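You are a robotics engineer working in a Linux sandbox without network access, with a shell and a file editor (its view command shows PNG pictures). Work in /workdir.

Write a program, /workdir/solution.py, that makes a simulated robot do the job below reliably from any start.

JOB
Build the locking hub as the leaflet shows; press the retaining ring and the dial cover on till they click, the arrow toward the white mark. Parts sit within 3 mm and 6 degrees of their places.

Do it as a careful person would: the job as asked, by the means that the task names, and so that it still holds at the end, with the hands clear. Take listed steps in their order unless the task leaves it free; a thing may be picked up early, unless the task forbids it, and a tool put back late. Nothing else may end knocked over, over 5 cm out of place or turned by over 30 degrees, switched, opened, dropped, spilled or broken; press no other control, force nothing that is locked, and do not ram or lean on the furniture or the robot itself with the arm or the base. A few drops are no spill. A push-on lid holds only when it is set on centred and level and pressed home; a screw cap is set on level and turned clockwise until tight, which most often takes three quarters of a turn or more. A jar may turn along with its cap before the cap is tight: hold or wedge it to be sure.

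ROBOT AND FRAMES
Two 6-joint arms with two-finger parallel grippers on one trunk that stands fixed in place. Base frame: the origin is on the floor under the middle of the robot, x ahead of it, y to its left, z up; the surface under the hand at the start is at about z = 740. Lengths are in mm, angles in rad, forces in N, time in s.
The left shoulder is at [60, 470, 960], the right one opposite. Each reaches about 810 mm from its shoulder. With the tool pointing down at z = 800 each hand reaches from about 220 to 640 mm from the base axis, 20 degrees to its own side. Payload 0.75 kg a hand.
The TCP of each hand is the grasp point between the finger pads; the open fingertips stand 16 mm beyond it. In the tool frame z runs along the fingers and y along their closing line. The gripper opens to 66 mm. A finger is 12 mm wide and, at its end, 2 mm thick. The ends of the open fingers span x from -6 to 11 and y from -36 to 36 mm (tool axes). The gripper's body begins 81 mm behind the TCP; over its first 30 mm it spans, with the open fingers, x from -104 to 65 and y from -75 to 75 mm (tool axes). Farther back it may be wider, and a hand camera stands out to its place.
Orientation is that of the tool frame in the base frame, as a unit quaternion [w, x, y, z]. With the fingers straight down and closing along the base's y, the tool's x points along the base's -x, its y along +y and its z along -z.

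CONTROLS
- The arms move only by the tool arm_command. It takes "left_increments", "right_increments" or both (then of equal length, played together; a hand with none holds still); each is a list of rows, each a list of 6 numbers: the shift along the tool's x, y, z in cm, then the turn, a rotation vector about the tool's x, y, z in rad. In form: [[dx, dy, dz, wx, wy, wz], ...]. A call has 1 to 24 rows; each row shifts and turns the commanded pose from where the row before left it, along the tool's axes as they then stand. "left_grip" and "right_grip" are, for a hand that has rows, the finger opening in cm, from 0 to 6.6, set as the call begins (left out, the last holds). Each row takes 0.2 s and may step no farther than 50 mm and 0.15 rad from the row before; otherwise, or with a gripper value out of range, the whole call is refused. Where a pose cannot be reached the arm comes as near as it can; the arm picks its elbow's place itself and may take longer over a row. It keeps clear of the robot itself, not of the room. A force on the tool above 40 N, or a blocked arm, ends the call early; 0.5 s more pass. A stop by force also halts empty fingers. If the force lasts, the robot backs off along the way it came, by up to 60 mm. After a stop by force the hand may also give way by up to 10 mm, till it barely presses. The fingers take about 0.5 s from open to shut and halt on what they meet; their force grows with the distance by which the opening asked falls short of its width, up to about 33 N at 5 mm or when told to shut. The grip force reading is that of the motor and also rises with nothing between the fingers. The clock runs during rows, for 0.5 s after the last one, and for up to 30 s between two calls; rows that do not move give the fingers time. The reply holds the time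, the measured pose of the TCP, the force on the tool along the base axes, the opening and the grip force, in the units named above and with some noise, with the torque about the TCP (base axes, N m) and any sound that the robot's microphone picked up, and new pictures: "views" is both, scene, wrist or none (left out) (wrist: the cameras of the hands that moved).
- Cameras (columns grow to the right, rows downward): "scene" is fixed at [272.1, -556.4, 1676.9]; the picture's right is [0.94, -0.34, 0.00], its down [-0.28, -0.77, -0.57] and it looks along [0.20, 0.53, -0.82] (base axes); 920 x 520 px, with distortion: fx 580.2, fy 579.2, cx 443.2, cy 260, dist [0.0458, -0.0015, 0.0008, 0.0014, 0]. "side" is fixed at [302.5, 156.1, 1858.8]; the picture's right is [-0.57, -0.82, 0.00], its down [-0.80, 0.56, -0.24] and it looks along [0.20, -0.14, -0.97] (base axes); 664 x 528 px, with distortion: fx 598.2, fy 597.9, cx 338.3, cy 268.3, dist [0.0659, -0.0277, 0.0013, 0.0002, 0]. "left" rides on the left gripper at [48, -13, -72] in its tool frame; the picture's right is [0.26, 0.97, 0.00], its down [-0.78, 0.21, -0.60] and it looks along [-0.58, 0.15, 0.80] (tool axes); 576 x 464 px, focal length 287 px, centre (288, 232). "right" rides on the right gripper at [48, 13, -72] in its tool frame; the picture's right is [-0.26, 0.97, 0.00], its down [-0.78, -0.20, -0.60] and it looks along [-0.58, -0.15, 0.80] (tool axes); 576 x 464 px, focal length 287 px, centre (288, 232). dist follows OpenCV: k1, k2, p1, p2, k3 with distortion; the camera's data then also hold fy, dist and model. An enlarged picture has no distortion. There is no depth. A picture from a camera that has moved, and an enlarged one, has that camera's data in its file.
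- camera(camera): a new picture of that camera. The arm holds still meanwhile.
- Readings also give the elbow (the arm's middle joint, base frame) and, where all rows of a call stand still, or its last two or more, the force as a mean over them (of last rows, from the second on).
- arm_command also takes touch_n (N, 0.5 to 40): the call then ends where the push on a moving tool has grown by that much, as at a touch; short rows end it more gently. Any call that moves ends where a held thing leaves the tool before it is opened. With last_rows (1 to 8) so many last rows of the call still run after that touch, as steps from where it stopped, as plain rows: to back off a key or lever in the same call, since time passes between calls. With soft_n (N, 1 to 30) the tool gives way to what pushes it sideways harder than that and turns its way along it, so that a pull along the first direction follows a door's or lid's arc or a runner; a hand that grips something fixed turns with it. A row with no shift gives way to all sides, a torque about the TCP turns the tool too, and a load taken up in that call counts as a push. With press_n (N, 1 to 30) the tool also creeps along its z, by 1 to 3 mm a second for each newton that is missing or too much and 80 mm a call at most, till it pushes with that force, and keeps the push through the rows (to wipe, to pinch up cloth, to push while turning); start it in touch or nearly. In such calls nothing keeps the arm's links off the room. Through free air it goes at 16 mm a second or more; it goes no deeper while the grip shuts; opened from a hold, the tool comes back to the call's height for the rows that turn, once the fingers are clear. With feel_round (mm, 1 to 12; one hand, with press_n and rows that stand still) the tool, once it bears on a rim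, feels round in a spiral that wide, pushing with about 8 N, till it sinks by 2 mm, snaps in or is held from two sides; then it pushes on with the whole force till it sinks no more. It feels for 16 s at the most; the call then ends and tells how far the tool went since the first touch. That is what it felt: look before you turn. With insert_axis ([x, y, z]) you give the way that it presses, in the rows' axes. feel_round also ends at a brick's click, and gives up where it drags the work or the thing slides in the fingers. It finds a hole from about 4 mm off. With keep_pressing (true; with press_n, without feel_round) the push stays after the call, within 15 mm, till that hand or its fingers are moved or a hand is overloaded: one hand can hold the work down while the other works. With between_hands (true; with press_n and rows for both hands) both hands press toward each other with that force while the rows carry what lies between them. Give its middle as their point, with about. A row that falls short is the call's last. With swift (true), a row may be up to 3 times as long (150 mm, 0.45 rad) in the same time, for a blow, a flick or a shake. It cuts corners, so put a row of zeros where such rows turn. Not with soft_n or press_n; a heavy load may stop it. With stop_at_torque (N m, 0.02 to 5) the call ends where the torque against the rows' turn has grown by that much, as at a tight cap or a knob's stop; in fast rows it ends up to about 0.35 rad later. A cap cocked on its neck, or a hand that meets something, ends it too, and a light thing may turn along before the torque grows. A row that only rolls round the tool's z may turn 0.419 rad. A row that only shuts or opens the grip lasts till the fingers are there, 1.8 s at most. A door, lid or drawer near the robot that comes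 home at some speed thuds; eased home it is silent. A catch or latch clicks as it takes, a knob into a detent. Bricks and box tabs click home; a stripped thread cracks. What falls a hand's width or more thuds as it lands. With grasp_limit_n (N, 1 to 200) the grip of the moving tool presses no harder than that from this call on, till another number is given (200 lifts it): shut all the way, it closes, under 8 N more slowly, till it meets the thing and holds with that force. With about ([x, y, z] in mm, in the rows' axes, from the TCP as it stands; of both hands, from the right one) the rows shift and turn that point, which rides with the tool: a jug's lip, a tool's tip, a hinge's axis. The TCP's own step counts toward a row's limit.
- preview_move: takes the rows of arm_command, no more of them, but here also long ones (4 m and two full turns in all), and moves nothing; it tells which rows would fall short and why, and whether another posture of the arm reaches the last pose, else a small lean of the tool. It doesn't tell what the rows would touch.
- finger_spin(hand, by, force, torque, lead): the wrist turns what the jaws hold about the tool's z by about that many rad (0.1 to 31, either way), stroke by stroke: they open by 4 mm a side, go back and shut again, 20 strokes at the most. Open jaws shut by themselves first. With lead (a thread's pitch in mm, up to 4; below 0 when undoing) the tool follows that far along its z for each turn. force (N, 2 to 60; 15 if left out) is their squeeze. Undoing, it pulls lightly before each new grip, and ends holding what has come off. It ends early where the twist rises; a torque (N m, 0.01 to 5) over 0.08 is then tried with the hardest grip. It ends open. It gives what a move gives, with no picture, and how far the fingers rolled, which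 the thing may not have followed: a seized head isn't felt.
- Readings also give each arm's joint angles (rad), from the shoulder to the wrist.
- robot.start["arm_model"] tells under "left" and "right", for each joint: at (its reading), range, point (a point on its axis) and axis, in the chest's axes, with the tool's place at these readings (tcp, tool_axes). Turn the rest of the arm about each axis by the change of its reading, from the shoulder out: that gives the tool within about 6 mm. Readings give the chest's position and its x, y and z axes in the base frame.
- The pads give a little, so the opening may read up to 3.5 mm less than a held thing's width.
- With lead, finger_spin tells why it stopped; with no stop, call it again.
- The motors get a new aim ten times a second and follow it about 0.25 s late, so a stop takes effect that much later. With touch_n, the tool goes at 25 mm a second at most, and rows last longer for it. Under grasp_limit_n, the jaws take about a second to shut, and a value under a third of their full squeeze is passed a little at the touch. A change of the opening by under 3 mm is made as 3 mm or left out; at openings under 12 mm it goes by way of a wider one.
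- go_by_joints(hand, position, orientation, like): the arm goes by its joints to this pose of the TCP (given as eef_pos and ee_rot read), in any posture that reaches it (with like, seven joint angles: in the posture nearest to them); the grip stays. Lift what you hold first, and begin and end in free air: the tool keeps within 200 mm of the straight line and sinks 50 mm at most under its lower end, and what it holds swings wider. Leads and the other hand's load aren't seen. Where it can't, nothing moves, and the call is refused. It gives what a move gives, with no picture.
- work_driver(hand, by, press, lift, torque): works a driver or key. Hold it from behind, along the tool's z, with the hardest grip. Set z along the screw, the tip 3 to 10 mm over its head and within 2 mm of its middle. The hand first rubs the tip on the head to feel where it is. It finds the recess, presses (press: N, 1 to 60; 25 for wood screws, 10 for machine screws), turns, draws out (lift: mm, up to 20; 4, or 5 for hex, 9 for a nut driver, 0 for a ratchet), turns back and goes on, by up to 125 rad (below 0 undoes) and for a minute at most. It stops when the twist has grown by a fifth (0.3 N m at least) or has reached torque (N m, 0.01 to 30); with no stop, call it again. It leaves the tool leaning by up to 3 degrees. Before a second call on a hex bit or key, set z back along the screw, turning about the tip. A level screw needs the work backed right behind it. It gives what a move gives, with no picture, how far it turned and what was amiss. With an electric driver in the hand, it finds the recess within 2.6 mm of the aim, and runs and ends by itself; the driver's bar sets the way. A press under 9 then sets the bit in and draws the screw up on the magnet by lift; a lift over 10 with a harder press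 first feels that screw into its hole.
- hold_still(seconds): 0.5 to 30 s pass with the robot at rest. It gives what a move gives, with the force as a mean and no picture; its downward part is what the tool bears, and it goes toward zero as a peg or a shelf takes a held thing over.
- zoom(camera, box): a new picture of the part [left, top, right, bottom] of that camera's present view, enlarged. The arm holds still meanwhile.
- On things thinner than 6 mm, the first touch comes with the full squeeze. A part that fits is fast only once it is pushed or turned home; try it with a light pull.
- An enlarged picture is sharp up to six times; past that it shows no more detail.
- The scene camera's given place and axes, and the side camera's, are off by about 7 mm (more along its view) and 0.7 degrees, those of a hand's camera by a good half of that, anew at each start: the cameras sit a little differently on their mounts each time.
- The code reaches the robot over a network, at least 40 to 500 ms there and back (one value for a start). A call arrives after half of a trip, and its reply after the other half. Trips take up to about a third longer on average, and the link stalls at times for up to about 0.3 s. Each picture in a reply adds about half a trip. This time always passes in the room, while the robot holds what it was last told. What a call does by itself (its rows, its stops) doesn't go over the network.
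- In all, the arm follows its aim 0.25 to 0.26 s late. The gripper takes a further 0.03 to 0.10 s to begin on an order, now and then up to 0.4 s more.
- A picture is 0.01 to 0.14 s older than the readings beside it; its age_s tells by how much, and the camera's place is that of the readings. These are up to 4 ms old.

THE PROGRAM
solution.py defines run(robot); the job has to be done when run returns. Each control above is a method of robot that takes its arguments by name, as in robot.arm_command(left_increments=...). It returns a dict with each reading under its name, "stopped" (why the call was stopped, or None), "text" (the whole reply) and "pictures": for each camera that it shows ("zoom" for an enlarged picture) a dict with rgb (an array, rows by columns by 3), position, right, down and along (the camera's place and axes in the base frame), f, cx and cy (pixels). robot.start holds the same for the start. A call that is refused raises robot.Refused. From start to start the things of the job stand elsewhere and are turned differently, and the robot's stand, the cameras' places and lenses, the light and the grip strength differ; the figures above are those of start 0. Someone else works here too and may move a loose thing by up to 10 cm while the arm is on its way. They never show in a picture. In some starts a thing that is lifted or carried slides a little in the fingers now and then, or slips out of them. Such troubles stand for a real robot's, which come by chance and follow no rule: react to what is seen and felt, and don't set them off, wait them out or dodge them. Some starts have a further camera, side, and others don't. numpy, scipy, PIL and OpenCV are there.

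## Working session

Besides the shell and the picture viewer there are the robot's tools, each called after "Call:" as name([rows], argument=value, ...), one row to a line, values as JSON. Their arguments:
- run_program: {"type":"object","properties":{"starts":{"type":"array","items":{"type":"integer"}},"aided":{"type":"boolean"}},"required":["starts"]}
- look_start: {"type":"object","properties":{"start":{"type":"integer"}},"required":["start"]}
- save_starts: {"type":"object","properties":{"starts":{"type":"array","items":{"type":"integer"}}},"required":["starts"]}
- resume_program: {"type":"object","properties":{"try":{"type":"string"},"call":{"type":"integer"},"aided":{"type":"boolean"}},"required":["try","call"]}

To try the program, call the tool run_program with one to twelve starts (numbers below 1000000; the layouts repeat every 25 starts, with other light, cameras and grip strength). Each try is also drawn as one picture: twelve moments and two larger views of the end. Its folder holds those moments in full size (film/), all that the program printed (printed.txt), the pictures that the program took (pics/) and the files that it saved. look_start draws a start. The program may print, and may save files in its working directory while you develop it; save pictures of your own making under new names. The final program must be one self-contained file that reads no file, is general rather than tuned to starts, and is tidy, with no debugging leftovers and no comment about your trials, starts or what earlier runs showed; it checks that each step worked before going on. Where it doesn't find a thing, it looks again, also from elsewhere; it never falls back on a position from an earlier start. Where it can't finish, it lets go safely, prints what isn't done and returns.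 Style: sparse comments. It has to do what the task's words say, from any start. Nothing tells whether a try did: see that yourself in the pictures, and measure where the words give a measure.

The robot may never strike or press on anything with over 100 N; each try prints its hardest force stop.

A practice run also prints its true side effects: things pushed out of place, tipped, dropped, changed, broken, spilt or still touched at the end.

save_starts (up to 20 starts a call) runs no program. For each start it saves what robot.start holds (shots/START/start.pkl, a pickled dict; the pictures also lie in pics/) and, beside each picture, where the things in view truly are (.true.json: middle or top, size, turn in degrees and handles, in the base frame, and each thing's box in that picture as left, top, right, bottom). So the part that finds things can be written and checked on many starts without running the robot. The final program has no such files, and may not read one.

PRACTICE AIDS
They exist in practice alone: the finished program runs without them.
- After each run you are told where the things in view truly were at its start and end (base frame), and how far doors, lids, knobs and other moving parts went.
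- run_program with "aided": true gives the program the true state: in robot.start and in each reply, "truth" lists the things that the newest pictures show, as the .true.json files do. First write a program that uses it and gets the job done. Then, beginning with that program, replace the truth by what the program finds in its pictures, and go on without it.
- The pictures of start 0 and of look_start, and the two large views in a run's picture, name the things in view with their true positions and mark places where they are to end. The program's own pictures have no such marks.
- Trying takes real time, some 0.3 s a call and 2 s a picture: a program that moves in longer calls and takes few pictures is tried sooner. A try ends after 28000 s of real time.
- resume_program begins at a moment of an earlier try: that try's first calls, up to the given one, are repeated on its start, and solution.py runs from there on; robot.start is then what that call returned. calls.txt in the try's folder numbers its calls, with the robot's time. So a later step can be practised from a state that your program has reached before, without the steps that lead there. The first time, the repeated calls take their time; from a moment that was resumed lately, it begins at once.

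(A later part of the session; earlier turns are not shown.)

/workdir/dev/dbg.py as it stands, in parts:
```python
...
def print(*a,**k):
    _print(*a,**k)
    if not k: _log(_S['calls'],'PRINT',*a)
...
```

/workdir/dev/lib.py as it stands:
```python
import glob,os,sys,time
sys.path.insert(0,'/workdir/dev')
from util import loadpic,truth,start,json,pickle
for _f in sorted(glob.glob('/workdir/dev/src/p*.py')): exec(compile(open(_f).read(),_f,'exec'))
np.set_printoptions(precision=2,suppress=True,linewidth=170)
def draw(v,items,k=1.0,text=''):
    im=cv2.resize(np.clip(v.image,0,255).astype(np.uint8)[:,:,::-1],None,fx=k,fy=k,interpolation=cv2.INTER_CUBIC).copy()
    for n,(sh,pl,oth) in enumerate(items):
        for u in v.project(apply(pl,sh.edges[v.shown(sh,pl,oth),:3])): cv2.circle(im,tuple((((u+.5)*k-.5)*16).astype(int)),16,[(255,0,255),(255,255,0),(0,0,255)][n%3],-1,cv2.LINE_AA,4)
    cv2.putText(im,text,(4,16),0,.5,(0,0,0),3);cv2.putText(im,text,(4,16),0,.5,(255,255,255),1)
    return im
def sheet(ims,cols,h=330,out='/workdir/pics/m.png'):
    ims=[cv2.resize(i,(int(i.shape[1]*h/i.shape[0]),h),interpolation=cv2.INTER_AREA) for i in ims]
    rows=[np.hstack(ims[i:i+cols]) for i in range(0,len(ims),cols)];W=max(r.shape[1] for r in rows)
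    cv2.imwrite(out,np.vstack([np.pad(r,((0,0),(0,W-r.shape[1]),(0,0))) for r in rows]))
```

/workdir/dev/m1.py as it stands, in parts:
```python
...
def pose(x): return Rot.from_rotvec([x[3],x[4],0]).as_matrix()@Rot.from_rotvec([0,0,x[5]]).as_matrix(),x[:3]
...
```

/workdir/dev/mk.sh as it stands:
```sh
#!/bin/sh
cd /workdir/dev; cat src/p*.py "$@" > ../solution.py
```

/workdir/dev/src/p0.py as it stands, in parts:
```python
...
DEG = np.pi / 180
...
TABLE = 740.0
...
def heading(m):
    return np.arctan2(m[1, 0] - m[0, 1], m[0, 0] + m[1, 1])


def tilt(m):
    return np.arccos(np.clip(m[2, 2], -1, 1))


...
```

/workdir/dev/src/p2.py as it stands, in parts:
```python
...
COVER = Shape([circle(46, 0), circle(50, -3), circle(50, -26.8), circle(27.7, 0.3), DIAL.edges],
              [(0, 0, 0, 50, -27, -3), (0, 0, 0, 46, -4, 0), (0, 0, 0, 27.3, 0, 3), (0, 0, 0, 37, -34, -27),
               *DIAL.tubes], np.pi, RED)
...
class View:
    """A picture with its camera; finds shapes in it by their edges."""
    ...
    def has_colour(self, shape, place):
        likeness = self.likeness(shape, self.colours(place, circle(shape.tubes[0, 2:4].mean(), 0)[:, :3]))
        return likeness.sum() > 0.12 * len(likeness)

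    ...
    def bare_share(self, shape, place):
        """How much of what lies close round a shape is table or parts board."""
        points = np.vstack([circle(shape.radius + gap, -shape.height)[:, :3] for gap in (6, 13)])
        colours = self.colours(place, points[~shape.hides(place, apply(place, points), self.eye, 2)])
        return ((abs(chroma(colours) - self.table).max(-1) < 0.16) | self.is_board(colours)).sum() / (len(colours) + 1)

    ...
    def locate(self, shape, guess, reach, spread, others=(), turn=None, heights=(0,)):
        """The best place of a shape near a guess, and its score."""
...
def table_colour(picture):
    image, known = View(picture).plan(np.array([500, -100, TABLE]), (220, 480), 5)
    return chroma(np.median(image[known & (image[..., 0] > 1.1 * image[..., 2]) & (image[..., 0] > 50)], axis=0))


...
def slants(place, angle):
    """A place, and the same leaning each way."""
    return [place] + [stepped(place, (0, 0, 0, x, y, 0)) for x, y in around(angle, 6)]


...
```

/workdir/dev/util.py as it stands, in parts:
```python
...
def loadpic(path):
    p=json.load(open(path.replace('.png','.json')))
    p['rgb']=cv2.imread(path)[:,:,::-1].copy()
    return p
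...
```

```bash
cd /workdir/dev; cat src/p3.py; cat util.py; cat dbg.py; ls ../runs/060_start1019 | head -20; ls ../runs/060_start1019/pics | tail -130 | head -60
```

```text
FINGER_EDGES = Shape([np.vstack([stroke(finger(side, 66, 0)[k], finger(side, 66, 27)[k], 16) for k in (0, 3)]
                                + [stroke(finger(side, 66, 0)[0], finger(side, 66, 0)[2], 12)]) for side in (-1, 1)],
                     [(0, 0, 0, 0, -99, -99)])
BODY = [(x, y, z) for x in np.linspace(-104, 65, 7) for y in np.linspace(-75, 75, 7) for z in (-81, -111)]
BODY += [(56, y, -66) for y in (-24, 0, 24)]


@lru_cache(None)
def gripper_points(width):
    """Points on the gripper's body and, close together, on its fingers."""
    points = list(BODY)
    for side in (-1, 1):
        for depth in (0, 5, 10, 16, 23, 31, 40, 50, 60, 70):
            corners = np.array(finger(side, width, depth))
            for u in np.linspace(0, 1, 2 + depth // 20):
                inner, outer = corners[:2] + u * (corners[2:] - corners[:2])
                points += list(np.linspace(inner, outer, 2 + depth // 30))
    return np.array(points)


class Hand(Arm):
    """An arm with its camera. The hand is turned from its read pose by the sag, which is learnt from level things."""

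    def __init__(self, robot, side):
        super().__init__(robot, side)
        self.sag = np.eye(4)
        self.lens = View(robot.start['pictures'][side], inv(self.tool))
        self.table = table_colour(robot.start['pictures'][side])
        self.mount = None
        self.held = None

    @property
    def at(self):
        return self.turned(self.tool, self.sag)

    def bearing(self, m):
        """The upright frame at a pose whose x points away from the shoulder."""
        d = m[:3, 3] - self.shoulder
        return pose(m[:3, 3], (0, 0, np.arctan2(d[1], d[0])))

    def turned(self, m, turn):
        frame = self.bearing(m)
        return frame @ turn @ inv(frame) @ m

    def correction(self):
        return self.at @ pose((0, 0, 0) if self.mount is None else self.mount) @ inv(self.tool)

    def look(self, points=None):
        """A new view from the hand's camera, enlarged to the given points."""
        if points is None:
            picture = self.robot.camera(camera=self.side)['pictures'][self.side]
        else:
            box = self.lens.box(apply(inv(self.correction() @ self.tool), points))
            picture = self.robot.zoom(camera=self.side, box=box)['pictures']['zoom']
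        if self.mount is None:
            self.calibrate(picture)
        view = View(picture, self.correction(), self.table)
        view.mask_fingers(self.at, self.width)
        return view

    def overlooks(self, place):
        """Whether the camera looks steeply enough onto a top face to measure it."""
        x, y, z = apply(inv(place) @ self.at, self.lens.eye)
        return z > 0.28 * np.hypot(x, y)

    def calibrate(self, picture):
        """Finds where the camera sits on its mount from the outline of the open fingers."""
        view = View(picture, inv(self.tool))
        view.image = np.dstack([3 * np.clip(view.image.max(2), 25, 75)] * 3)
        fits = [view.refine(FINGER_EDGES, pose(shift), (5, 5, 5, 0, 0, 0), (8, 6, 4, 3, 2, 1, 0.7, 0.7))
                for shift in [(0, 0, 0), (4, 0, 3), (-4, 0, -3), (0, 4, 0), (0, -4, 0)]]
        best = max(fits, key=lambda m: view.score(FINGER_EDGES, m))
        if self.width > 65 and view.score(FINGER_EDGES, best) > 0.6:
            self.mount = -best[:3, 3]

    def level_by(self, place, view):
        """Takes a thing that was seen as truly level, corrects the sag, and returns its corrected place."""
        centre = pose(self.at[:3, 3])
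        turn = centre @ pose(turn=np.cross(place[:3, 2], UP)) @ inv(centre)
        self.sag = inv(self.bearing(centre)) @ turn @ self.bearing(centre) @ self.sag
        view.camera = turn @ view.camera
        return turn @ place

    def send(self, aims, **options):
        super().send(aims, **options)
        part, grip = self.held or (None, None)
        if part and self.width < max(part.span(inv(grip)) - 6, 1):
            self.release(part.span(inv(grip)) + 4)
            part.place = None
            raise Again(f'the {part.name} is not in the fingers')

    def release(self, opening):
        (part, grip), self.held = self.held, None
        part.place = part.let_go = self.at @ grip
        self.grip(opening)

    def aimed(self, goal):
        return self.turned(goal, self.sag.T)

    def move(self, *goals, **options):
        self.line(*[self.within_reach(self.aimed(goal)) for goal in goals], **options)

    def offset(self, goal):
        return self.aimed(goal)[:3, 3] - self.tool[:3, 3]

    def descend(self, goal, gate=None, within=0.9, firm=6.0):
        """Steers down onto a goal, passing a gate height over it only when in line; false if something stopped it."""
        behind = 0
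        for _ in range(50):
            error = self.offset(goal)
            height, off = -error[2], norm(error[:2])
            if height < (0.4 if gate else 1.5):
                return True
            down = np.clip(0.8 * height, 1.2, 3)
            if gate and off > within and gate - 0.5 < height < gate + 4:
                down, within = 0, within + 0.1
            self.steer(0.6 * error[:2] * (off > 0.4), down)
            sunk = height + self.offset(goal)[2]
            behind = max(0, behind + down - sunk - 0.2)
            if self.reply['stopped'] or behind > 1 and sunk < 1.2 and self.force[2] > firm:
                break
        return False

    def rise(self, height):
        top = raised(self.at, height)
        self.move(raised(self.at, min(12, height / 2)), top, step=10)
        for _ in range(3):
            if self.offset(top)[2] > 12 and not self.reply['stopped']:
                self.move(top, step=10)

import numpy as np, cv2, json, pickle, glob
def loadpic(path):
    p=json.load(open(path.replace('.png','.json')))
    p['rgb']=cv2.imread(path)[:,:,::-1].copy()
    return p
def proj(p,X):
    X=np.asarray(X,float)
    R=np.array([p['right'],p['down'],p['along']],float)
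    c=(X-np.array(p['position']))@R.T
    x,y=c[...,0]/c[...,2],c[...,1]/c[...,2]
    if p.get('dist') is not None:
        k1,k2,p1,p2,k3=p['dist']; r2=x*x+y*y; g=1+k1*r2+k2*r2*r2+k3*r2**3
        x,y=x*g+2*p1*x*y+p2*(r2+2*x*x),y*g+p1*(r2+2*y*y)+2*p2*x*y
    return np.stack([p['f']*x+p['cx'],p.get('fy',p['f'])*y+p['cy']],-1)
def ortho(p,z,x0,x1,y0,y1,s):
    xs=np.arange(x1,x0,-s); ys=np.arange(y1,y0,-s)
    X=np.stack(np.broadcast_arrays(xs[:,None],ys[None,:],z),-1)
    uv=proj(p,X).astype(np.float32)
    return cv2.remap(p['rgb'],uv[...,0],uv[...,1],cv2.INTER_LINEAR)
def truth(s):
    th={}
    for f in glob.glob(f'/workdir/shots/{s}/pics/*.true.json'):
        for t in json.load(open(f))['things']: th[t['name']]=t
    return th
def start(s): return pickle.load(open(f'/workdir/shots/{s}/start.pkl','rb'))

import pickle,functools,time,os,traceback
np.set_printoptions(precision=2,suppress=True,linewidth=170)
_VIS=[];_S={'n':0,'job':None,'calls':0}
_NAMES={id(v):k for k,v in list(globals().items()) if isinstance(v,Shape)}
def _log(*a):
    with open('log.txt','a') as f: print(*a,file=f)
_loc=View.locate
def _locate(self,shape,guess,reach,spread,others=(),**k):
    t=time.time();s,m=_loc(self,shape,guess,reach,spread,others,**k)
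    if not hasattr(self,'png'): self.png=cv2.imencode('.jpg',self.image.astype(np.uint8),[1,98,cv2.IMWRITE_JPEG_SAMPLING_FACTOR,cv2.IMWRITE_JPEG_SAMPLING_FACTOR_444])[1]
    d={a:b for a,b in self.__dict__.items() if a not in('image','clear','cache')};d['clear']=np.packbits(self.clear)
    with open('vis.pkl','ab') as f: pickle.dump(dict(view=d,shape=_NAMES[id(shape)],guess=guess,reach=reach,spread=spread,others=[(_NAMES[id(a)],b) for a,b in others],k=k,score=s,place=m,call=_S['calls']),f)
    if 'mute' in _S: _S['mute'].append('%.2f'%s);_S['n']+=1;return s,m
    _log('   v%d %s r%g %.2f'%(_S['n'],_NAMES[id(shape)],reach,s),m[:3,3].round(1),'d',(m-guess)[:3,3].round(1),'tilt',(m[:2,2]/DEG).round(1),'yaw %.1f %.1fs'%(heading(m)/DEG,time.time()-t));_S['n']+=1
    return s,m
View.locate=_locate
def _wrap(cls,name,post=None):
    f=getattr(cls,name)
    def g(self,*a,**k):
        if post is None: _log('%d'%_S['calls'],name,*[getattr(x,'name',getattr(x,'side','')) for x in a])
        c=_S['calls'];r=f(self,*a,**k)
        if post: _log('  %d'%_S['calls'],name,'(%d)'%(_S['calls']-c),post(self,r,*a))
        return r
    setattr(cls,name,g)
def _pose(m): return '%s tilt %s yaw %.1f'%(m[:3,3].round(1),(m[:2,2]/DEG).round(1),heading(m)/DEG)
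_wrap(Job,'see_seat',lambda s,r,p:'None' if r is None else _pose(r))
_print=print
def print(*a,**k):
    _print(*a,**k)
    if not k: _log(_S['calls'],'PRINT',*a)
for _n in ('pick','put_down','insert','push','recover','survey','fit','find','withdraw'):
    if hasattr(Job,_n): _wrap(Job,_n)
def _surv(s,r,*a):
    if s.hub is None: return 'no hub'
    T=s.robot.truth;return 'hub %s board %d '%(s.hub[:3,3].round(),len(s.board))+' '.join('%s %s'%(p.name.split()[0],None if p.place is None else (p.place[:2,3]-(T[p.name]['centre'][:2] if p.name in T else 0)).round()) for p in s.parts)
_wrap(Job,'survey',_surv)
_spot=Scout.spot
def _sp(s,*a):
    _S['mute']=[];r=_spot(s,*a);m=_S.pop('mute');_S.setdefault('sp',[]).append('%s %s'%(_NAMES[id(a[0])],'/'.join(m)))
    return r
Scout.spot=_sp
_rum=Scout.rummage
def _ru(s,*a):
    _S['mute']=[];r=_rum(s,*a);m=_S.pop('mute');_log('  %d rummage'%_S['calls'],_S['n'],a[2],sorted(m)[-4:],None if r is None else _pose(r))
    return r
Scout.rummage=_ru
_mb=Scout.map_board
def _mbb(s,v): _mb(s,v);_log('  spot',_S['n'],*_S.pop('sp',[]))
Scout.map_board=_mbb
def _watch(s,r):
    p=s.right.held[0];t=s.robot.truth.get(p.name)
    if t:
        m=s.hub@r;sh=p.shape;c=apply(m,(0,0,(sh.tubes[:,5].max()-sh.height)/2));ray=c-apply(s.right.at,(48,13,-72))
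        with open('bias.txt','a') as f: print(p.name.replace(' ','_'),*(c-s.hub[:3,3]).round(2),*t['centre'],*ray.round(1),file=f)
    return _pose(r)
_wrap(Job,'watch',_watch)
_wrap(Planner,'plan',lambda s,r,p:'None' if r[1] is None else '%s lean %.0f q %s spot %s'%(r[0].side+' wall'*int(p.straddles(r[1])),np.arccos(-r[1][2,2])/DEG,r[0].inverse(r[0].aimed(p.place@r[1])),None if r[2] is None else r[2][:2,3]))
_wrap(Hand,'calibrate',lambda s,r,*a:s.mount)
_TR=[]
_de=Hand.descend;_st=Arm.steer
def _descend(s,g,*a,**k):
    _S['g']=g;_TR[:]=['%.1f,%.1f,%.0f'%tuple(-s.offset(g))];_S['quiet']=1;r=_de(s,g,*a,**k);_S['quiet']=0
    _log('  %d descend'%_S['calls'],r,' '.join(_TR));s.robot.flush();return r
def _steer(s,*a):
    _st(s,*a);_TR.append('%.1f,%.1f,%.0f'%tuple(-s.offset(_S['g']))+('(F%.0f)'%s.force[2] if s.force[2]>4.5 else ''))
Hand.descend=_descend;Arm.steer=_steer
_wrap(Arm,'press',lambda s,r,f:'%s F %s at %s %s'%(f,s.mean_force(),s.tool[:3,3],s.reply['stopped']))
_wrap(Arm,'grip',lambda s,r,w:'%.0f -> %.1f'%(w,s.width))
class _Robot:
    def __init__(s,r): s.r=r;s.start=r.start;s.Refused=r.Refused;s.now={};s.truth={t['name']:t for t in _things(r.start)}
    def flush(s):
        for t in s.now.values():
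            o=s.truth.get(t['name']);k=lambda t:(t.get('centre',t.get('middle')),t.get('yaw'),t.get('tilt'))
            if o and k(o)!=k(t): _log('      T',t['name'],*k(t))
            s.truth[t['name']]=t
    def __getattr__(s,n):
        def f(**k):
            _S['calls']+=1;r=getattr(s.r,n)(**k)
            for l in r['text'].split('\n'):
                if any(w in l for w in('sound','click','thud','heard','stopped in','fell short','left the','short')): _log('  %d !!'%_S['calls'],l[:230])
            s.now.update({t['name']:t for t in _things(r)})
            if not _S.get('quiet'): s.flush()
            return r
        return f
def _things(r):
    t=r.get('truth') or []
    return t.get('things',[]) if isinstance(t,dict) else t
def _save(job):
    r=job.right.reply if job.right.reply['time_s']>=job.hands['left'].reply['time_s'] else job.hands['left'].reply
    J={k:v for k,v in job.__dict__.items() if k not in('robot','right','hands','parts','done','survey')}
    d=dict(v2=1,J=J,done=len(job.done),calls=_S['calls'],parts=[(p.place,p.ways is ACROSS_RAILS) for p in job.parts],start=job.robot.start,
           hands={s:{k:v for k,v in h.__dict__.items() if k in('aim','sag','mount')} for s,h in job.hands.items()})
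    pickle.dump(d,open('state_%d.pkl'%_S['calls'],'wb'))
_fit=Job.fit
def _fit2(s,p):
    if p is s.parts[len(s.done)]: _save(s)
    return _fit(s,p)
Job.fit=_fit2
_init=Scout.__init__
def _init2(s,robot):
    d=_S.get('state')
    if d is None: return _init(s,robot)
    now=robot.start;robot.start=d['start'];_init(s,robot);s.__dict__.update(d['J']);s.done=s.parts[:d['done']];_S['calls']=d['calls']
    for p,(m,r) in zip(s.parts,d['parts']):
        p.place=m
        if r: p.ways=ACROSS_RAILS
    for k,h in s.hands.items():
        h.read(now);h.__dict__.update(d['hands'][k])
        if _CFG.get('lost'): h.aim=h.q.copy()
        if not d.get('v2'): F=pose(turn=(0,np.pi-0.3,0));h.sag=F@h.sag@F.T;s.hub_sag=F@s.hub_sag@F.T if k=='right' else s.hub_sag
    if _CFG.get('lost'): p=s.parts[d['done']];p.place=None;p.let_go=s.right.at
    sv=s.survey
    def once(*a): s.survey=sv
    s.survey=once
Scout.__init__=_init2
import json
_CFG=json.load(open('/workdir/dev/cfg.json'))
_run=run
def run(robot):
    if _CFG.get('noside'): robot.start['pictures'].pop('side',None)
    if _CFG.get('exec'): exec(open('/workdir/dev/'+_CFG['exec']).read(),globals())
    if robot.start['time_s']>0: _S['state']=pickle.load(open(open('/workdir/dev/resume.txt').read().strip(),'rb'))
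    try: _run(_Robot(robot))
    except Exception: _log(traceback.format_exc());print(traceback.format_exc()[-400:])
calls.txt
film
film.png
pics
printed.txt
solution.py
533_zoom.json
533_zoom.png
534_zoom.json
534_zoom.png
535_zoom.json
535_zoom.png
536_zoom.json
536_zoom.png
537_zoom.json
537_zoom.png
538_zoom.json
538_zoom.png
539_zoom.json
539_zoom.png
540_zoom.json
540_zoom.png
541_zoom.json
541_zoom.png
542_zoom.json
542_zoom.png
543_zoom.json
543_zoom.png
547_zoom.json
547_zoom.png
548_zoom.json
548_zoom.png
549_zoom.json
549_zoom.png
550_zoom.json
550_zoom.png
551_zoom.json
551_zoom.png
552_zoom.json
552_zoom.png
553_zoom.json
553_zoom.png
554_zoom.json
554_zoom.png
555_zoom.json
555_zoom.png
556_zoom.json
556_zoom.png
557_zoom.json
557_zoom.png
558_zoom.json
558_zoom.png
561_right.json
561_right.png
563_right.json
563_right.png
565_right.json
565_right.png
567_right.json
567_right.png
569_right.json
569_right.png
571_right.json
571_right.png
573_right.json
573_right.png
```

```bash
cd /workdir/dev; cat src/p0.py src/p1.py src/p4.py
```

```text
"""Builds the locking hub. Lengths are in mm, angles in rad, poses are 4 x 4 matrices in the base frame."""
from functools import lru_cache

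import cv2
import numpy as np
from numpy.linalg import inv, norm
from scipy.spatial.transform import Rotation

DEG = np.pi / 180
UP = np.array([0.0, 0.0, 1.0])
TABLE = 740.0


    """A step didn't work and is worth another try."""


class Failed(Exception):
    """The job can't be finished."""


def pose(at=(0, 0, 0), turn=(0, 0, 0)):
    m = np.eye(4)
    m[:3, :3] = cv2.Rodrigues(np.array(turn, float))[0]
    m[:3, 3] = at
    return m


def spin(angle):
    return pose(turn=(0, 0, angle))


def rotvec(m):
    return Rotation.from_matrix(m[:3, :3]).as_rotvec()


def apply(m, points):
    return np.asarray(points, float) @ m[:3, :3].T + m[:3, 3]


def raised(m, height):
    return pose((0, 0, height)) @ m


def heading(m):
    return np.arctan2(m[1, 0] - m[0, 1], m[0, 0] + m[1, 1])


def tilt(m):
    return np.arccos(np.clip(m[2, 2], -1, 1))


def level(m):
    return pose(m[:3, 3], (0, 0, heading(m)))


def between(a, b, t):
    m = a @ pose(turn=t * rotvec(inv(a) @ b))
    m[:3, 3] = a[:3, 3] + t * (b[:3, 3] - a[:3, 3])
    return m


class Arm:
    """Kinematics and motion of one arm. Friction makes a joint trail its aim, so the aim is set ahead by that much."""

    AXES = (2, 1, 1, 0, 1, 0)
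    STIFFNESS = np.array([80, 115, 150, 60, 60, 20]) * 1000.0
    FLANGE = pose(turn=(0, np.pi / 2, 0))

    def __init__(self, robot, side):
        self.robot, self.side = robot, side
        model = robot.start['arm_model'][side]
        joints = np.array(model['point']) + robot.start['chest position']
        tcp = np.array(model['tcp']) + robot.start['chest position']
        self.shoulder = joints[1]
        self.links = (0, norm(joints[3] - joints[1]), norm(joints[5] - joints[3]), 0, norm(tcp - joints[5]), 0)
        self.clicked = False
        self.read(robot.start)
        self.aim = self.q.copy()

    def forward(self, q):
        """Tool pose, Jacobian and joint places."""
        m, axes, places = pose(self.shoulder), [], []
        for axis, angle, length in zip(self.AXES, q, self.links):
            axes.append(m[:3, axis])
            places.append(m[:3, 3])
            m = m @ pose(turn=np.eye(3)[axis] * angle) @ pose((length, 0, 0))
        axes, places = np.array(axes), np.array(places)
        return m @ self.FLANGE, np.vstack([np.cross(axes, m[:3, 3] - places).T, axes.T]), places

    def inverse(self, goal):
        """Joint angles for a tool pose; a pose that is too far gives a stretched elbow."""
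        _, upper, fore, _, hand, _ = self.links
        d = goal[:3, 3] - hand * goal[:3, 2] - self.shoulder
        bend = np.arccos(np.clip((d @ d - upper ** 2 - fore ** 2) / (2 * upper * fore), -1, 1))
        waist = np.arctan2(d[1], d[0])
        pitch = -np.arctan2(d[2], norm(d[:2])) - np.arctan2(fore * np.sin(bend), upper + fore * np.cos(bend))
        w = inv(spin(waist) @ pose(turn=(0, pitch + bend, 0))) @ goal @ self.FLANGE.T
        return np.array([waist, pitch, bend, np.arctan2(w[1, 0], -w[2, 0]), np.arccos(np.clip(w[0, 0], -1, 1)),
                         np.arctan2(w[0, 1], w[0, 2])])

    def read(self, reply):
        self.reply = reply
        w, x, y, z = reply[self.side + '_ee_rot']
        self.tool = pose(reply[self.side + '_eef_pos'], Rotation.from_quat([x, y, z, w]).as_rotvec())
        self.q = self.inverse(self.tool)
        self.width = reply[self.side + '_width']
        self.force = np.array(reply[self.side + '_ft_force'])
        sounds = ' '.join(line for line in reply['text'].split('\n') if line.startswith('heard'))
        self.clicked |= 'snap' in sounds or 'click' in sounds

    def lag(self, q, way):
        """How far the aim of each joint lies ahead of it while it moves in the given way."""
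        radius = norm(self.forward(q)[2][4, :2] - self.shoulder[:2])
        lifting = 0.005 + 0.000063 * radius
        return way * np.array([0.003, 0.012 if way[1] > 0 else lifting, 0.008, 0.002, 0.006, 0.002])

    def send(self, aims, grip=None, **options):
        rows, m = [], self.forward(self.aim)[0]
        for aim in aims:
            start, goal = m, self.forward(aim)[0]
            step = inv(start) @ goal
            longest = 48 if aim[4] > 0.5 else 12  # with a straight wrist, speed reads as force
            count = int(max(norm(step[:3, 3]) / longest, norm(rotvec(step)) / 0.14)) + 1
            for i in range(1, count + 1):
                n = between(start, goal, i / count)
                step, m = inv(m) @ n, n
                rows.append(np.r_[step[:3, 3] / 10, rotvec(step)].tolist())
        if grip is not None:
            options[self.side + '_grip'] = float(np.clip(grip, 0, 66)) / 10
        self.aim = np.array(aims[-1])
        for i in range(0, len(rows), 24):
            self.read(self.robot.arm_command(**{self.side + '_increments': rows[i:i + 24]}, **options))
            if self.reply['stopped']:
                self.aim = self.q
                break

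    def follow(self, path, **options):
        """Runs through joint positions in free air; where the joints end tells where their aim lies."""
        last, way, run, aims = self.q, np.zeros(6), np.zeros(6), []
        for q in path:
            step = q - last
            now = np.where(abs(step) > 0.001, np.sign(step), way)
            run = run * (now == way) + abs(step)
            aims.append(q + np.where(now != 0, self.lag(q, now), self.aim - self.q))
            last, way = q, now
        self.send(aims, **options)
        if not self.reply['stopped']:
            lead = np.clip(self.aim - self.q, self.lag(last, -np.ones(6)), self.lag(last, np.ones(6)))
            self.aim = self.q + np.where(run > 0.02, self.lag(last, way), lead)

    def straight(self, start, goal, step=25):
        count = int(max(norm(goal[:3, 3] - start[:3, 3]), 250 * norm(rotvec(inv(start) @ goal))) / step) + 1
        return [self.inverse(between(start, goal, i / count)) for i in range(1, count + 1)]

    def line(self, *goals, step=25, **options):
        self.follow([q for a, b in zip((self.tool,) + goals, goals) for q in self.straight(a, b, step)], **options)

    def within_reach(self, goal, slack=5):
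        """The pose, drawn back toward the shoulder if it lies too far."""
        d = goal[:3, 3] - self.links[4] * goal[:3, 2] - self.shoulder
        most = np.sqrt(max((self.links[1] + self.links[2] - slack) ** 2 - d[2] ** 2, 1))
        return pose((*(d[:2] * min(0, most / norm(d[:2]) - 1)), 0)) @ goal

    def steer(self, aside, down):
        """A small step down and aside. The hand swings about the wrist, whose joints have the least friction."""
        hand = self.links[4] * self.tool[:3, 2]
        turn = np.cross(UP, (*aside, 0)) / hand[2]
        step = np.linalg.solve(self.forward(self.q)[1], np.r_[aside, np.cross(turn, hand)[2] - down, turn])
        aim = self.aim + step / max(1, abs(step).max() / 0.2)
        aim[1] = max(aim[1], self.q[1] + 0.004)
        self.send([(self.aim + aim) / 2, aim])

    def press(self, force):
        """Sets the aim ahead so that the tool pushes straight down with about this force."""
        missing = np.array([0, 0, force]) - self.mean_force()
        self.send([self.aim - self.forward(self.q)[1][:3].T @ (missing * (0.25, 0.25, 0.8)) / self.STIFFNESS] * 4)

    def mean_force(self):
        return np.array(self.reply.get(self.side + '_mean force', self.force))

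    def grip(self, width, **options):
        self.send([self.aim], grip=width, **options)

    def facing(self, at, lean, swing=0.0):
        """Tool pose at a place, leaning away from the shoulder, with the camera on the near side."""
        d = np.subtract(at, self.shoulder)
        return pose(at, (0, 0, np.arctan2(d[1], d[0]) + swing)) @ pose(turn=(0, np.pi - lean, 0))


LEANS = np.array([-44, -37, -29, -20, -10, 0, 8, 14, 19, 24, 29, 34, 39]) * DEG
FAR_LEANS = np.r_[LEANS, np.array([43, 47, 51, 55, 59, 63, 67]) * DEG]
ANY_WAY = np.arange(0, 360, 15) * DEG
ACROSS_RAILS = np.array([-10, 0, 10, 170, 180, 190]) * DEG
STAND = 175.0


class Part:
    """A part, how it is gripped, and the heights of its top face over the hub's rim as it goes in."""

    def __init__(self, name, shape, width, depth, entry, release, seat, ways=ANY_WAY, turns=ANY_WAY, handle=0.0,
                 length=None, push=None, clicks=False):
        self.name, self.shape = name, shape
        self.width, self.length, self.depth, self.handle = width, length, depth, handle
        self.entry, self.release, self.seat, self.push, self.clicks = entry, release, seat, push, clicks
        self.ways, self.turns = ways, turns
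        self.place, self.let_go, self.missed, self.doubted = None, None, [], []
        inner, outer = shape.tubes[0, 2:4]
        self.wall = outer - inner + 30 / max(inner, 1)
        # A grasp is centred or straddles the wall; the clutch ring is too wide for the first kind.
        self.offsets = [] if width is None else [0]
        if inner > 0:
            self.offsets += [-(inner + outer) / 2, (inner + outer) / 2]

    def straddles(self, grasp):
        return abs(grasp[:3, 3] @ grasp[:3, 1]) > 9

    def span(self, grasp):
        if self.straddles(grasp):
            return self.wall
        return self.length if self.length and abs(grasp[0, 1]) > 0.7 else self.width

    def opening(self, grasp):
        return min(66, self.span(grasp) + (14 if self.straddles(grasp) else 18))

    def grasp(self, way, lean, offset=0.0):
        """The hand's pose in the part's frame."""
        hand = pose(turn=(0, np.pi - lean, 0))
        face = apply(hand, [(x, 0, 16 - t) for t in np.arange(0, 20, 0.25)
                            for x in np.linspace(-1.45 - 0.326 * t, 8.1 + 0.2 * t, 20)])
        lowest, depth = face[:, 2].min(), min(self.depth, 6) if offset else self.depth
        middle = face[face[:, 2] < lowest + depth, 0].mean()
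        return spin(way) @ pose((-middle, offset, self.handle - depth - lowest)) @ hand


def sixths(phase):
    return (np.arange(0, 360, 60) + phase) * DEG


def make_parts():
    return [
        Part('thrust washer', WASHER, 54, 4.0, entry=7.5, release=-3, seat=-30),
        Part('drive gear', GEAR, 51, 11, entry=29.5, release=5, seat=-3, ways=ANY_WAY[1::2], turns=sixths(30), push=36),
        Part('retaining ring', RING, 40, 4.4, entry=8.5, release=4.7, seat=2, push=31, clicks=True),
        Part('return spring', RETURN_SPRING, 63, 6.5, entry=14, release=3, seat=-20.5),
        Part('clutch ring', CLUTCH, None, 6, entry=12, release=8.5, seat=-6.5, ways=sixths(0), turns=sixths(30),
             push=58),
        Part('cam cup', CUP, 24, 8, entry=16, release=10, seat=9, handle=10),
        Part('dial spring', DIAL_SPRING, 30, 7, entry=31, release=22, seat=20.3, push=26),
        Part('dial cover', COVER, 13, 10.5, entry=43, release=29.5, seat=27.3, ways=ANY_WAY[::6], turns=(0,), handle=18,
             length=54, push=0, clicks=True),
    ]


def clearance(points, posts):
    """The least distance from points to upright posts (x, y, radius, top)."""
    low, high = points.min(0) - 25, points.max(0) + 25
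    outside = norm(posts[:, :2] - np.clip(posts[:, :2], low[:2], high[:2]), axis=1)
    near = posts[(posts[:, 3] > low[2]) & (outside < posts[:, 2])]
    beside = np.hypot(points[:, :1] - near[:, 0], points[:, 1:2] - near[:, 1]) - near[:, 2]
    above = points[:, 2:] - near[:, 3]
    return np.where(np.minimum(beside, above) > 0, np.hypot(beside, above), np.maximum(beside, above)).min(initial=99)


def strain(hand, goal, sag=None):
    """A cost for the arm's posture at a pose and a little above it."""
    goal = hand.aimed(goal) if sag is None else hand.turned(goal, sag.T)
    _, shoulder, _, forearm, pitch, roll = hand.inverse(goal)
    bend = hand.inverse(raised(goal, 20))[2]
    if shoulder > -0.165 or bend < 0.25 or not 0.1 < pitch < 2.1 or abs(forearm) > 2.3 or abs(roll) > 2.75:
        return 100
    lean = np.pi - tilt(goal)
    grazing = np.clip(lean - 0.5, 0, 0.25) * (goal[2, 0] < 0)
    near_limits = np.maximum([(shoulder + 0.27) / 0.025, (0.75 - bend) / 0.16, (0.45 - pitch) / 0.12], 0)
    return (np.r_[near_limits, grazing / 0.1, forearm, roll / 1.5, lean / 0.45] ** 2).sum()


class Planner:
    """Chooses grasps and paths among the things on the table."""

    def __init__(self, hands, parts):
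        self.hands, self.parts = hands, parts
        self.hub, self.hub_sag = None, np.eye(4)
        self.board = np.zeros((0, 4))

    def others(self, part):
        return [other for other in self.parts if other is not part and other.place is not None]

    def posts(self, without=None):
        """What stands on the table, as upright posts."""
        if self.hub is None:
            return np.array([(500, 0, 900, TABLE + 110)])
        x, y, z = self.hub[:3, 3]
        inside = without is not None and without.place is not None and norm((without.place - self.hub)[:2, 3]) < 40
        posts = [(x, y, 13 if inside else 50, z + 4), (x, y, 97, z - 55)]
        posts += [(x + u, y + v, 6, z) for u, v in around(44, 24)]
        posts += [(*apply(self.hub, (u, v, 0))[:2], 7, z - 23) for u, v in STUDS]
        posts += [(*apply(self.hub, (u, v, 0))[:2], 22, z - 76) for u in (-86, -60, 60, 86) for v in (-86, -60, 60, 86)]
        for part in self.others(without):
            posts += [(*apply(part.place, (u, v, 0))[:2], r, part.place[2, 3] + top + r * np.sin(tilt(part.place)))
                      for u, v, _, r, _, top in part.shape.tubes]
        return np.vstack([posts, self.board])

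    def cost(self, hand, goal, width, posts):
        cost = strain(hand, goal)
        if cost < 100:
            points = apply(goal, gripper_points(width))
            cost += (max(0, 9 - clearance(points, posts)) / 2.5) ** 2
            cost += (max(0, TABLE + 12 - points[:len(BODY), 2].min()) / 3) ** 2
            cost += (max(0, STAND - points[:, 0].min()) / 8) ** 2
        return cost

    def picks(self, hand, part, place, posts, leans, offsets):
        """The grasps of a part that a hand can take, with their costs."""
        found = []
        for base in (part.grasp(0, lean, offset) for lean in leans for offset in offsets):
            for way in part.ways:
                grasp = spin(way) @ base
                closing = (place @ grasp)[:3, 1]
                cost = self.cost(hand, place @ grasp, part.opening(grasp), posts) + (closing[2] / 0.15) ** 2
                spare = part.straddles(grasp) and part.width is not None
                cost += 18 * spare + 2 * (part.span(grasp) == part.length)
                if place is part.place:
                    cost += sum(4 * (abs(closing @ missed) > 0.95) + 8 * (not spare) for missed in part.missed)
                if cost < 100:
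                    found.append((cost, grasp))
        return sorted(found, key=lambda pick: pick[0])

    def best_turn(self, part, grasp):
        """The cost and the turn of the easiest way to set a grasped part in."""
        over = raised(self.hub, part.entry)
        return min((strain(self.hands['right'], over @ spin(turn) @ grasp, self.hub_sag), turn) for turn in part.turns)

    def direct(self, part, place, posts):
        """The cost and the grasp of the best way to take a part from a place straight into the hub."""
        best = 200.0, None
        for cost, grasp in self.picks(self.hands['right'], part, place, posts, LEANS, part.offsets[:1]):
            if cost < best[0]:
                best = min(best, (cost + self.best_turn(part, grasp)[0], grasp), key=lambda way: way[0])
        return best

    def free_spots(self, part, posts):
        """Places on the table with room for a part: some that suit both hands, and some that suit the right one."""
        spots = []
        for x in range(300, 640, 20):
            for y in range(-480, 200, 20):
                room = (np.hypot(posts[:, 0] - x, posts[:, 1] - y) - posts[:, 2]).min() - part.shape.radius
                left, right = (norm(hand.shoulder[:2] - (x, y)) for hand in self.hands.values())
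                if room > 15:
                    cost = max(0, 60 - room) / 10 + abs(right - 530) / 25 + max(0, 380 - x) / 50
                    spots.append((cost, max(0, left - 560) / 25, x, y))
        chosen = []
        for key in (lambda spot: spot[0] + spot[1], lambda spot: spot[0]):
            count = len(chosen) + 5
            for spot in sorted(spots, key=key):
                if len(chosen) < count and all(norm(np.subtract(spot[2:], other)) > 45 for other in chosen):
                    chosen.append(spot[2:])
        return chosen

    def plan(self, part):
        """The hand and grasp to take a part with, and a place to set it down at first if it can't go in from there."""
        posts = self.posts(part)
        cost, grasp = self.direct(part, part.place, posts)
        best = cost, self.hands['right'], grasp, None
        if cost < 9:
            return best[1:]
        if cost >= 100:
            best = 300, self.hands['left' if part.place[1, 3] > 0 else 'right'], None, None
        picks = [(cost, hand, grasp) for hand in self.hands.values()
                 for cost, grasp in self.picks(hand, part, part.place, posts, FAR_LEANS, part.offsets)[:8]]
        period = np.diff(part.turns)[0] if len(part.turns) > 1 else 2 * np.pi
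        for x, y in self.free_spots(part, posts):
            for turn in np.arange(0, period - 0.01, 15 * DEG):
                spot = pose((x, y, TABLE + part.shape.height), (0, 0, turn))
                onward = 3 + norm((spot - part.place)[:2, 3]) / 150 + self.direct(part, spot, posts)[0]
                for cost, hand, grasp in picks:
                    for again in part.turns:
                        if onward + cost < best[0]:
                            put = self.cost(hand, spot @ spin(again) @ grasp, part.opening(grasp), posts)
                            if max(onward, put) < 100 and onward + cost + put < best[0]:
                                best = onward + cost + put, hand, grasp, spot @ spin(again)
        return best[1:]

    def travel(self, hand, *goals):
        """Takes a hand over everything to the first goal and straight on through the others."""
        points = gripper_points(round(hand.width))
        part, grip = hand.held or (None, None)
        if part:
            points = np.vstack([points, part.shape.hull(grip)])
        posts = np.vstack([self.posts(part), (*hand.shoulder[:2], 2000, TABLE)])
        goals = [hand.within_reach(hand.aimed(goal)) for goal in goals]
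        for height in np.arange(min(hand.tool[2, 3], goals[0][2, 3]), 1060, 15):
            start, end = (hand.within_reach(raised(m, max(0, height - m[2, 3])), 15) for m in (hand.tool, goals[0]))
            a, b = hand.inverse(start), hand.inverse(end)
            count = int(max(abs(b - a)[:3].max() / 0.06, abs(b - a).sum() / 0.14)) + 1
            across = [a + (b - a) * i / count for i in range(count + 1)]
            if min(clearance(apply(hand.forward(q)[0], points), posts) for q in across) > 18:
                break
        path = hand.straight(hand.tool, start) + across[1:]
        hand.follow(path + [q for m, n in zip([end] + goals, goals) for q in hand.straight(m, n, 20)])
        if hand.reply['stopped']:
            raise Again('the arm was stopped on its way')
```

```bash
cd /workdir/dev; cat > t29.py <<'E'
from lib import *
R='/workdir/runs/060_start1019/pics/'
import glob
print(sorted(glob.glob(R+'000*')))
p0=loadpic(sorted(glob.glob(R+'*right.png'))[0])
tab=table_colour(p0);print(tab)
ims=[]
for n in (478,495,512,529):
    p=loadpic(R+'%d_zoom.png'%n)
    v=View(p,table=tab)
    g=pose((314,-478,TABLE+37))
    best=(0,g)
    for gg in [g]+slants(g,0.2):
        s,m=v.locate(COVER,gg,50,(12,12,12,0.12),heights=(0,8,-8))
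        print(n,'%.2f'%s,m[:3,3],tilt(m)/DEG,v.has_colour(COVER,m),v.bare_share(COVER,m))
        best=max(best,(s,m),key=lambda t:t[0])
    ims.append(draw(v,[(COVER,best[1],())],text='%.2f'%best[0]))
sheet(ims,2,460)
E
python t29.py
```

```text
['/workdir/runs/060_start1019/pics/000_left.json', '/workdir/runs/060_start1019/pics/000_left.png', '/workdir/runs/060_start1019/pics/000_right.json', '/workdir/runs/060_start1019/pics/000_right.png', '/workdir/runs/060_start1019/pics/000_scene.json', '/workdir/runs/060_start1019/pics/000_scene.png', '/workdir/runs/060_start1019/pics/000_side.json', '/workdir/runs/060_start1019/pics/000_side.png']
[ 0.16 -0.31]
478 0.66 [ 314.56 -486.44  778.92] 2.363705090574416 True 0.9823008849557522
478 0.66 [ 314.56 -486.44  778.92] 2.363705090574416 True 0.9823008849557522
478 0.66 [ 314.55 -486.44  778.91] 2.3688399762745767 True 0.9823008849557522
478 0.43 [ 314.16 -486.52  776.59] 5.73967797555101 True 0.9916666666666667
478 0.46 [ 314.51 -486.35  779.01] 4.595586317948712 True 0.9913793103448276
478 0.66 [ 314.56 -486.44  778.88] 2.415284964253569 True 0.9823008849557522
478 0.66 [ 314.55 -486.44  778.91] 2.402496388464607 True 0.9823008849557522
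478 0.66 [ 314.54 -486.43  778.9 ] 2.4404442922022005 True 0.9823008849557522
495 0.69 [ 314.58 -486.62  778.77] 2.3471062212193123 True 0.9819819819819819
495 0.69 [ 314.58 -486.62  778.77] 2.3471062212193123 True 0.9819819819819819
495 0.69 [ 314.57 -486.63  778.78] 2.332609624491861 True 0.9819819819819819
495 0.49 [ 314.56 -486.57  777.86] 4.171730851736116 True 0.9829059829059829
495 0.60 [ 314.62 -486.54  778.62] 2.8484859713076593 True 0.9823008849557522
495 0.68 [ 314.57 -486.63  778.75] 2.3511322886357675 True 0.9819819819819819
495 0.62 [ 314.55 -486.58  779.16] 3.478909376853722 True 0.9724770642201835
495 0.69 [ 314.54 -486.63  778.77] 2.2966098352621582 True 0.9727272727272728
512 0.68 [ 314.8  -486.06  778.72] 2.337721463789679 True 0.972972972972973
512 0.68 [ 314.8  -486.06  778.72] 2.337721463789679 True 0.972972972972973
512 0.68 [ 314.79 -486.06  778.74] 2.337124393430968 True 0.972972972972973
512 0.40 [ 314.37 -486.16  775.66] 7.8825313129530645 True 0.9917355371900827
512 0.44 [ 314.62 -486.01  779.82] 6.718596103368697 True 0.991304347826087
512 0.68 [ 314.8  -486.06  778.71] 2.352987405839026 True 0.972972972972973
512 0.56 [ 314.76 -485.99  779.43] 4.517681801286775 True 0.981651376146789
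512 0.68 [ 314.81 -486.05  778.72] 2.3852609052011884 True 0.972972972972973
529 0.68 [ 314.57 -486.44  778.88] 2.3399779940265963 True 0.963963963963964
529 0.68 [ 314.57 -486.44  778.88] 2.3399779940265963 True 0.963963963963964
529 0.68 [ 314.57 -486.44  778.92] 2.336807885521807 True 0.954954954954955
529 0.38 [ 314.12 -486.62  775.29] 7.926817548322839 True 0.9836065573770492
529 0.53 [ 314.65 -486.32  778.37] 3.7558546282691085 True 0.9824561403508771
529 0.68 [ 314.57 -486.43  778.9 ] 2.32790099056768 True 0.954954954954955
529 0.68 [ 314.57 -486.44  778.91] 2.3722150298166387 True 0.9636363636363636
529 0.68 [ 314.55 -486.43  778.89] 2.3516892089273265 True 0.9636363636363636
```

View /workdir/pics/m.png

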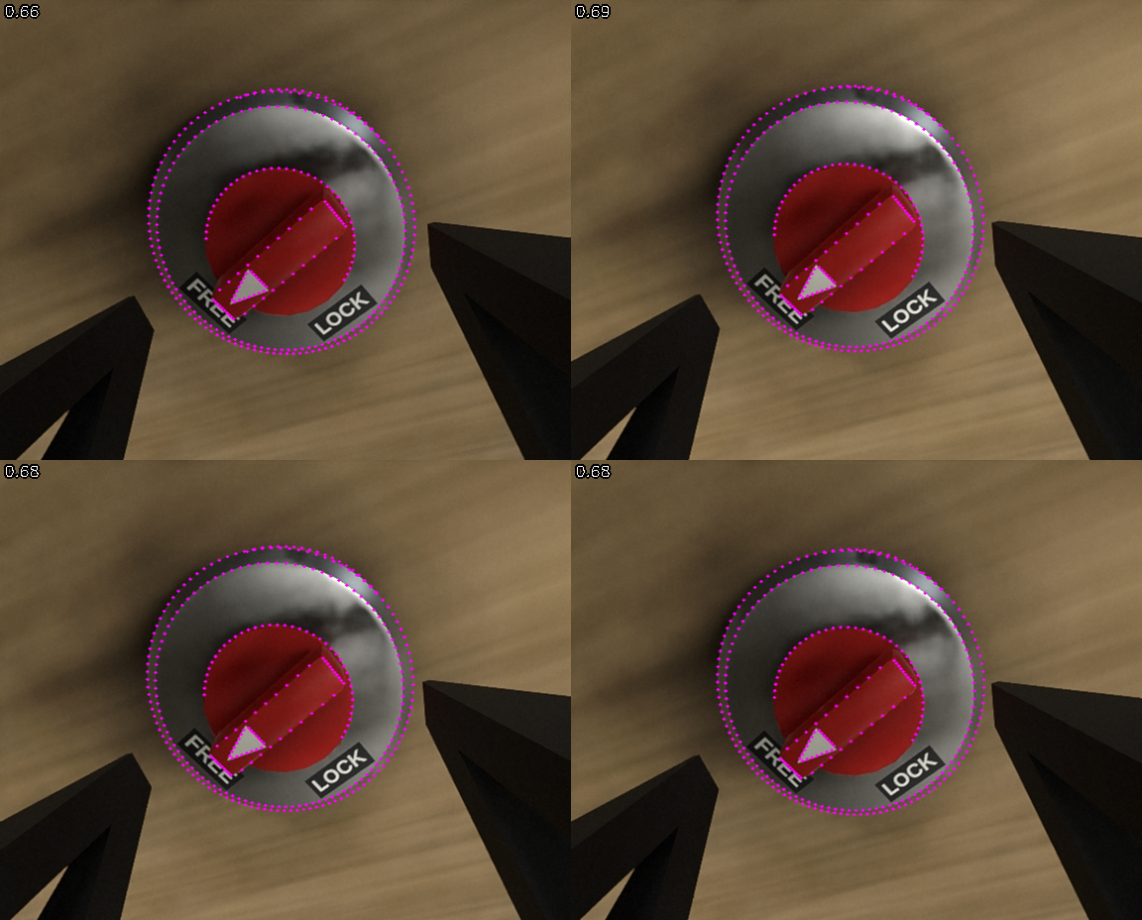

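```bash
cd /workdir/dev; sed -n 470,500p ../runs/060_start1019/calls.txt | cut -c1-160; cat > t29.py <<'E'
from lib import *
R='/workdir/runs/060_start1019/pics/'
p0=loadpic(R+'000_right.png')
tab=table_colour(p0);print(tab)
for n in (478,495):
    p=loadpic(R+'%d_zoom.png'%n)
    v=View(p,table=tab)
    for yaw in (0,1.5,3,4.5):
      for z in (30,37,44):
        g=pose((314,-478,TABLE+z),(0,0,yaw))
        s,m=v.locate(COVER,g,50,(12,12,12,0.12),heights=(0,8,-8))
        print(n,yaw,z,'%.2f'%s,m[:3,3],tilt(m)/DEG,heading(m)/DEG,v.has_colour(COVER,m),v.bare_share(COVER,m))
E
python t29.py
```

```text
470 683.9 s zoom
471 684.3 s zoom
472 684.8 s zoom
473 685.1 s zoom
474 685.4 s zoom
475 685.7 s zoom
476 686.1 s zoom
477 686.4 s zoom
478 691.2 s arm_command
479 691.4 s zoom
480 711.3 s arm_command
481 713.9 s arm_command
482 714.1 s zoom
483 714.4 s zoom
484 714.7 s zoom
485 715.0 s zoom
486 715.5 s zoom
487 715.8 s zoom
488 716.4 s zoom
489 716.7 s zoom
490 717.0 s zoom
491 717.4 s zoom
492 717.7 s zoom
493 718.0 s zoom
494 723.7 s arm_command
495 727.6 s arm_command
496 727.9 s zoom
497 728.2 s zoom
498 728.6 s zoom
499 728.9 s zoom
500 729.2 s zoom
[ 0.16 -0.31]
478 0 30 0.66 [ 314.55 -486.45  778.88] 2.3807161182646825 -64.04850282739302 True 0.9823008849557522
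478 0 37 0.66 [ 314.56 -486.44  778.92] 2.363705090574416 -64.11888853844978 True 0.9823008849557522
478 0 44 0.66 [ 314.56 -486.44  778.88] 2.4231719436292916 -64.07788144135954 True 0.9823008849557522
478 1.5 30 0.60 [ 314.55 -486.43  778.83] 2.4958104785832216 115.8039132227359 True 0.9823008849557522
478 1.5 37 0.60 [ 314.55 -486.43  778.82] 2.5140071733612044 115.87678949829471 True 0.9823008849557522
478 1.5 44 0.60 [ 314.55 -486.44  778.85] 2.4851885802672222 115.91643278025276 True 0.9823008849557522
478 3 30 0.60 [ 314.56 -486.42  778.81] 2.550404073622035 115.94879635292415 True 0.9823008849557522
478 3 37 0.60 [ 314.55 -486.43  778.82] 2.5140071733520686 115.87678949836767 True 0.9823008849557522
478 3 44 0.60 [ 314.54 -486.43  778.83] 2.5390018745849643 115.89487075764991 True 0.9823008849557522
478 4.5 30 0.66 [ 314.57 -486.45  778.88] 2.3705283142042024 -64.16548507523581 True 0.9823008849557522
478 4.5 37 0.66 [ 314.56 -486.44  778.88] 2.4403154599021346 -64.09664693967544 True 0.9823008849557522
478 4.5 44 0.66 [ 314.56 -486.44  778.9 ] 2.4063067218369456 -64.07751343375158 True 0.9823008849557522
495 0 30 0.69 [ 314.58 -486.62  778.76] 2.345699352262616 -64.19196129869317 True 0.9819819819819819
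495 0 37 0.69 [ 314.58 -486.62  778.77] 2.3471062212193123 -64.08585601954242 True 0.9819819819819819
495 0 44 0.69 [ 314.57 -486.62  778.78] 2.3201177734184006 -64.14285679581212 True 0.9819819819819819
495 1.5 30 0.63 [ 314.57 -486.61  778.65] 2.4803860496782195 115.76119297453523 True 0.972972972972973
495 1.5 37 0.63 [ 314.57 -486.61  778.72] 2.444239394445671 115.80977092602117 True 0.9819819819819819
495 1.5 44 0.63 [ 314.55 -486.61  778.82] 2.3512709459696746 115.90551874167085 True 0.9819819819819819
495 3 30 0.63 [ 314.56 -486.61  778.7 ] 2.4463565215995446 115.83175096777202 True 0.9819819819819819
495 3 37 0.63 [ 314.57 -486.61  778.69] 2.463710100538874 115.85249185277836 True 0.972972972972973
495 3 44 0.62 [ 314.57 -486.61  778.63] 2.4810163549448623 115.70159773822711 True 0.972972972972973
495 4.5 30 0.69 [ 314.57 -486.62  778.79] 2.3402336359230724 -64.1319496268661 True 0.9819819819819819
495 4.5 37 0.69 [ 314.57 -486.62  778.77] 2.356470540166509 -64.15691682758332 True 0.9819819819819819
495 4.5 44 0.69 [ 314.57 -486.62  778.74] 2.3844820651891427 -64.10635926012537 True 0.9819819819819819
```

```bash
cd /workdir/dev; ./mk.sh dbg.py; sed -n 440,470p ../runs/060_start1019/calls.txt | cut -c1-100 | tr '\n' ';'; sed -n 500,565p ../runs/060_start1019/calls.txt | cut -c1-100 | tr '\n' ';'
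```

```text
440 624.4 s zoom;441 624.8 s zoom;442 625.1 s zoom;443 625.5 s zoom;444 625.8 s zoom;445 626.1 s zoom;446 629.8 s arm_command;447 630.0 s zoom;448 649.7 s arm_command;449 652.2 s arm_command;450 652.4 s zoom;451 652.7 s zoom;452 653.1 s zoom;453 653.4 s zoom;454 653.7 s zoom;455 654.0 s zoom;456 654.5 s zoom;457 654.9 s zoom;458 655.2 s zoom;459 655.5 s zoom;460 655.9 s zoom;461 656.2 s zoom;462 659.8 s arm_command;463 660.0 s zoom;464 679.9 s arm_command;465 682.4 s arm_command;466 682.6 s zoom;467 683.0 s zoom;468 683.3 s zoom;469 683.6 s zoom;470 683.9 s zoom;500 729.2 s zoom;501 729.5 s zoom;502 730.3 s zoom;503 730.6 s zoom;504 731.0 s zoom;505 731.3 s zoom;506 731.6 s zoom;507 731.9 s zoom;508 738.7 s arm_command;509 741.3 s arm_command;510 741.5 s camera;511 745.1 s arm_command;512 745.3 s camera;513 747.8 s arm_command;514 748.0 s camera;515 752.2 s arm_command;516 752.4 s camera;517 756.2 s arm_command;518 756.4 s camera;519 758.8 s arm_command;520 759.1 s camera;521 762.7 s arm_command;522 763.0 s camera;523 765.6 s arm_command;524 765.8 s camera;525 768.3 s arm_command;526 768.7 s camera;527 772.1 s arm_command;528 772.3 s camera;529 774.6 s arm_command;530 774.8 s camera;531 777.2 s arm_command;532 777.5 s camera;533 783.1 s arm_command;534 787.7 s arm_command;535 787.9 s camera;536 790.2 s arm_command;537 790.4 s camera;538 792.8 s arm_command;539 793.0 s camera;540 797.5 s arm_command;541 797.7 s camera;542 800.4 s arm_command;543 800.7 s camera;544 803.2 s arm_command;545 803.4 s camera;546 808.3 s arm_command;547 808.5 s camera;548 811.8 s arm_command;549 812.0 s camera;550 814.5 s arm_command;551 814.7 s camera;552 819.0 s arm_command;553 821.5 s arm_command;554 821.7 s camera;555 828.2 s arm_command;556 828.5 s camera;557 833.8 s arm_command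;558 834.0 s camera;559 841.3 s arm_command;560 841.5 s camera;561 848.2 s arm_command;562 848.5 s camera;563 854.1 s arm_command;564 854.3 s camera;565 861.6 s arm_command;
```

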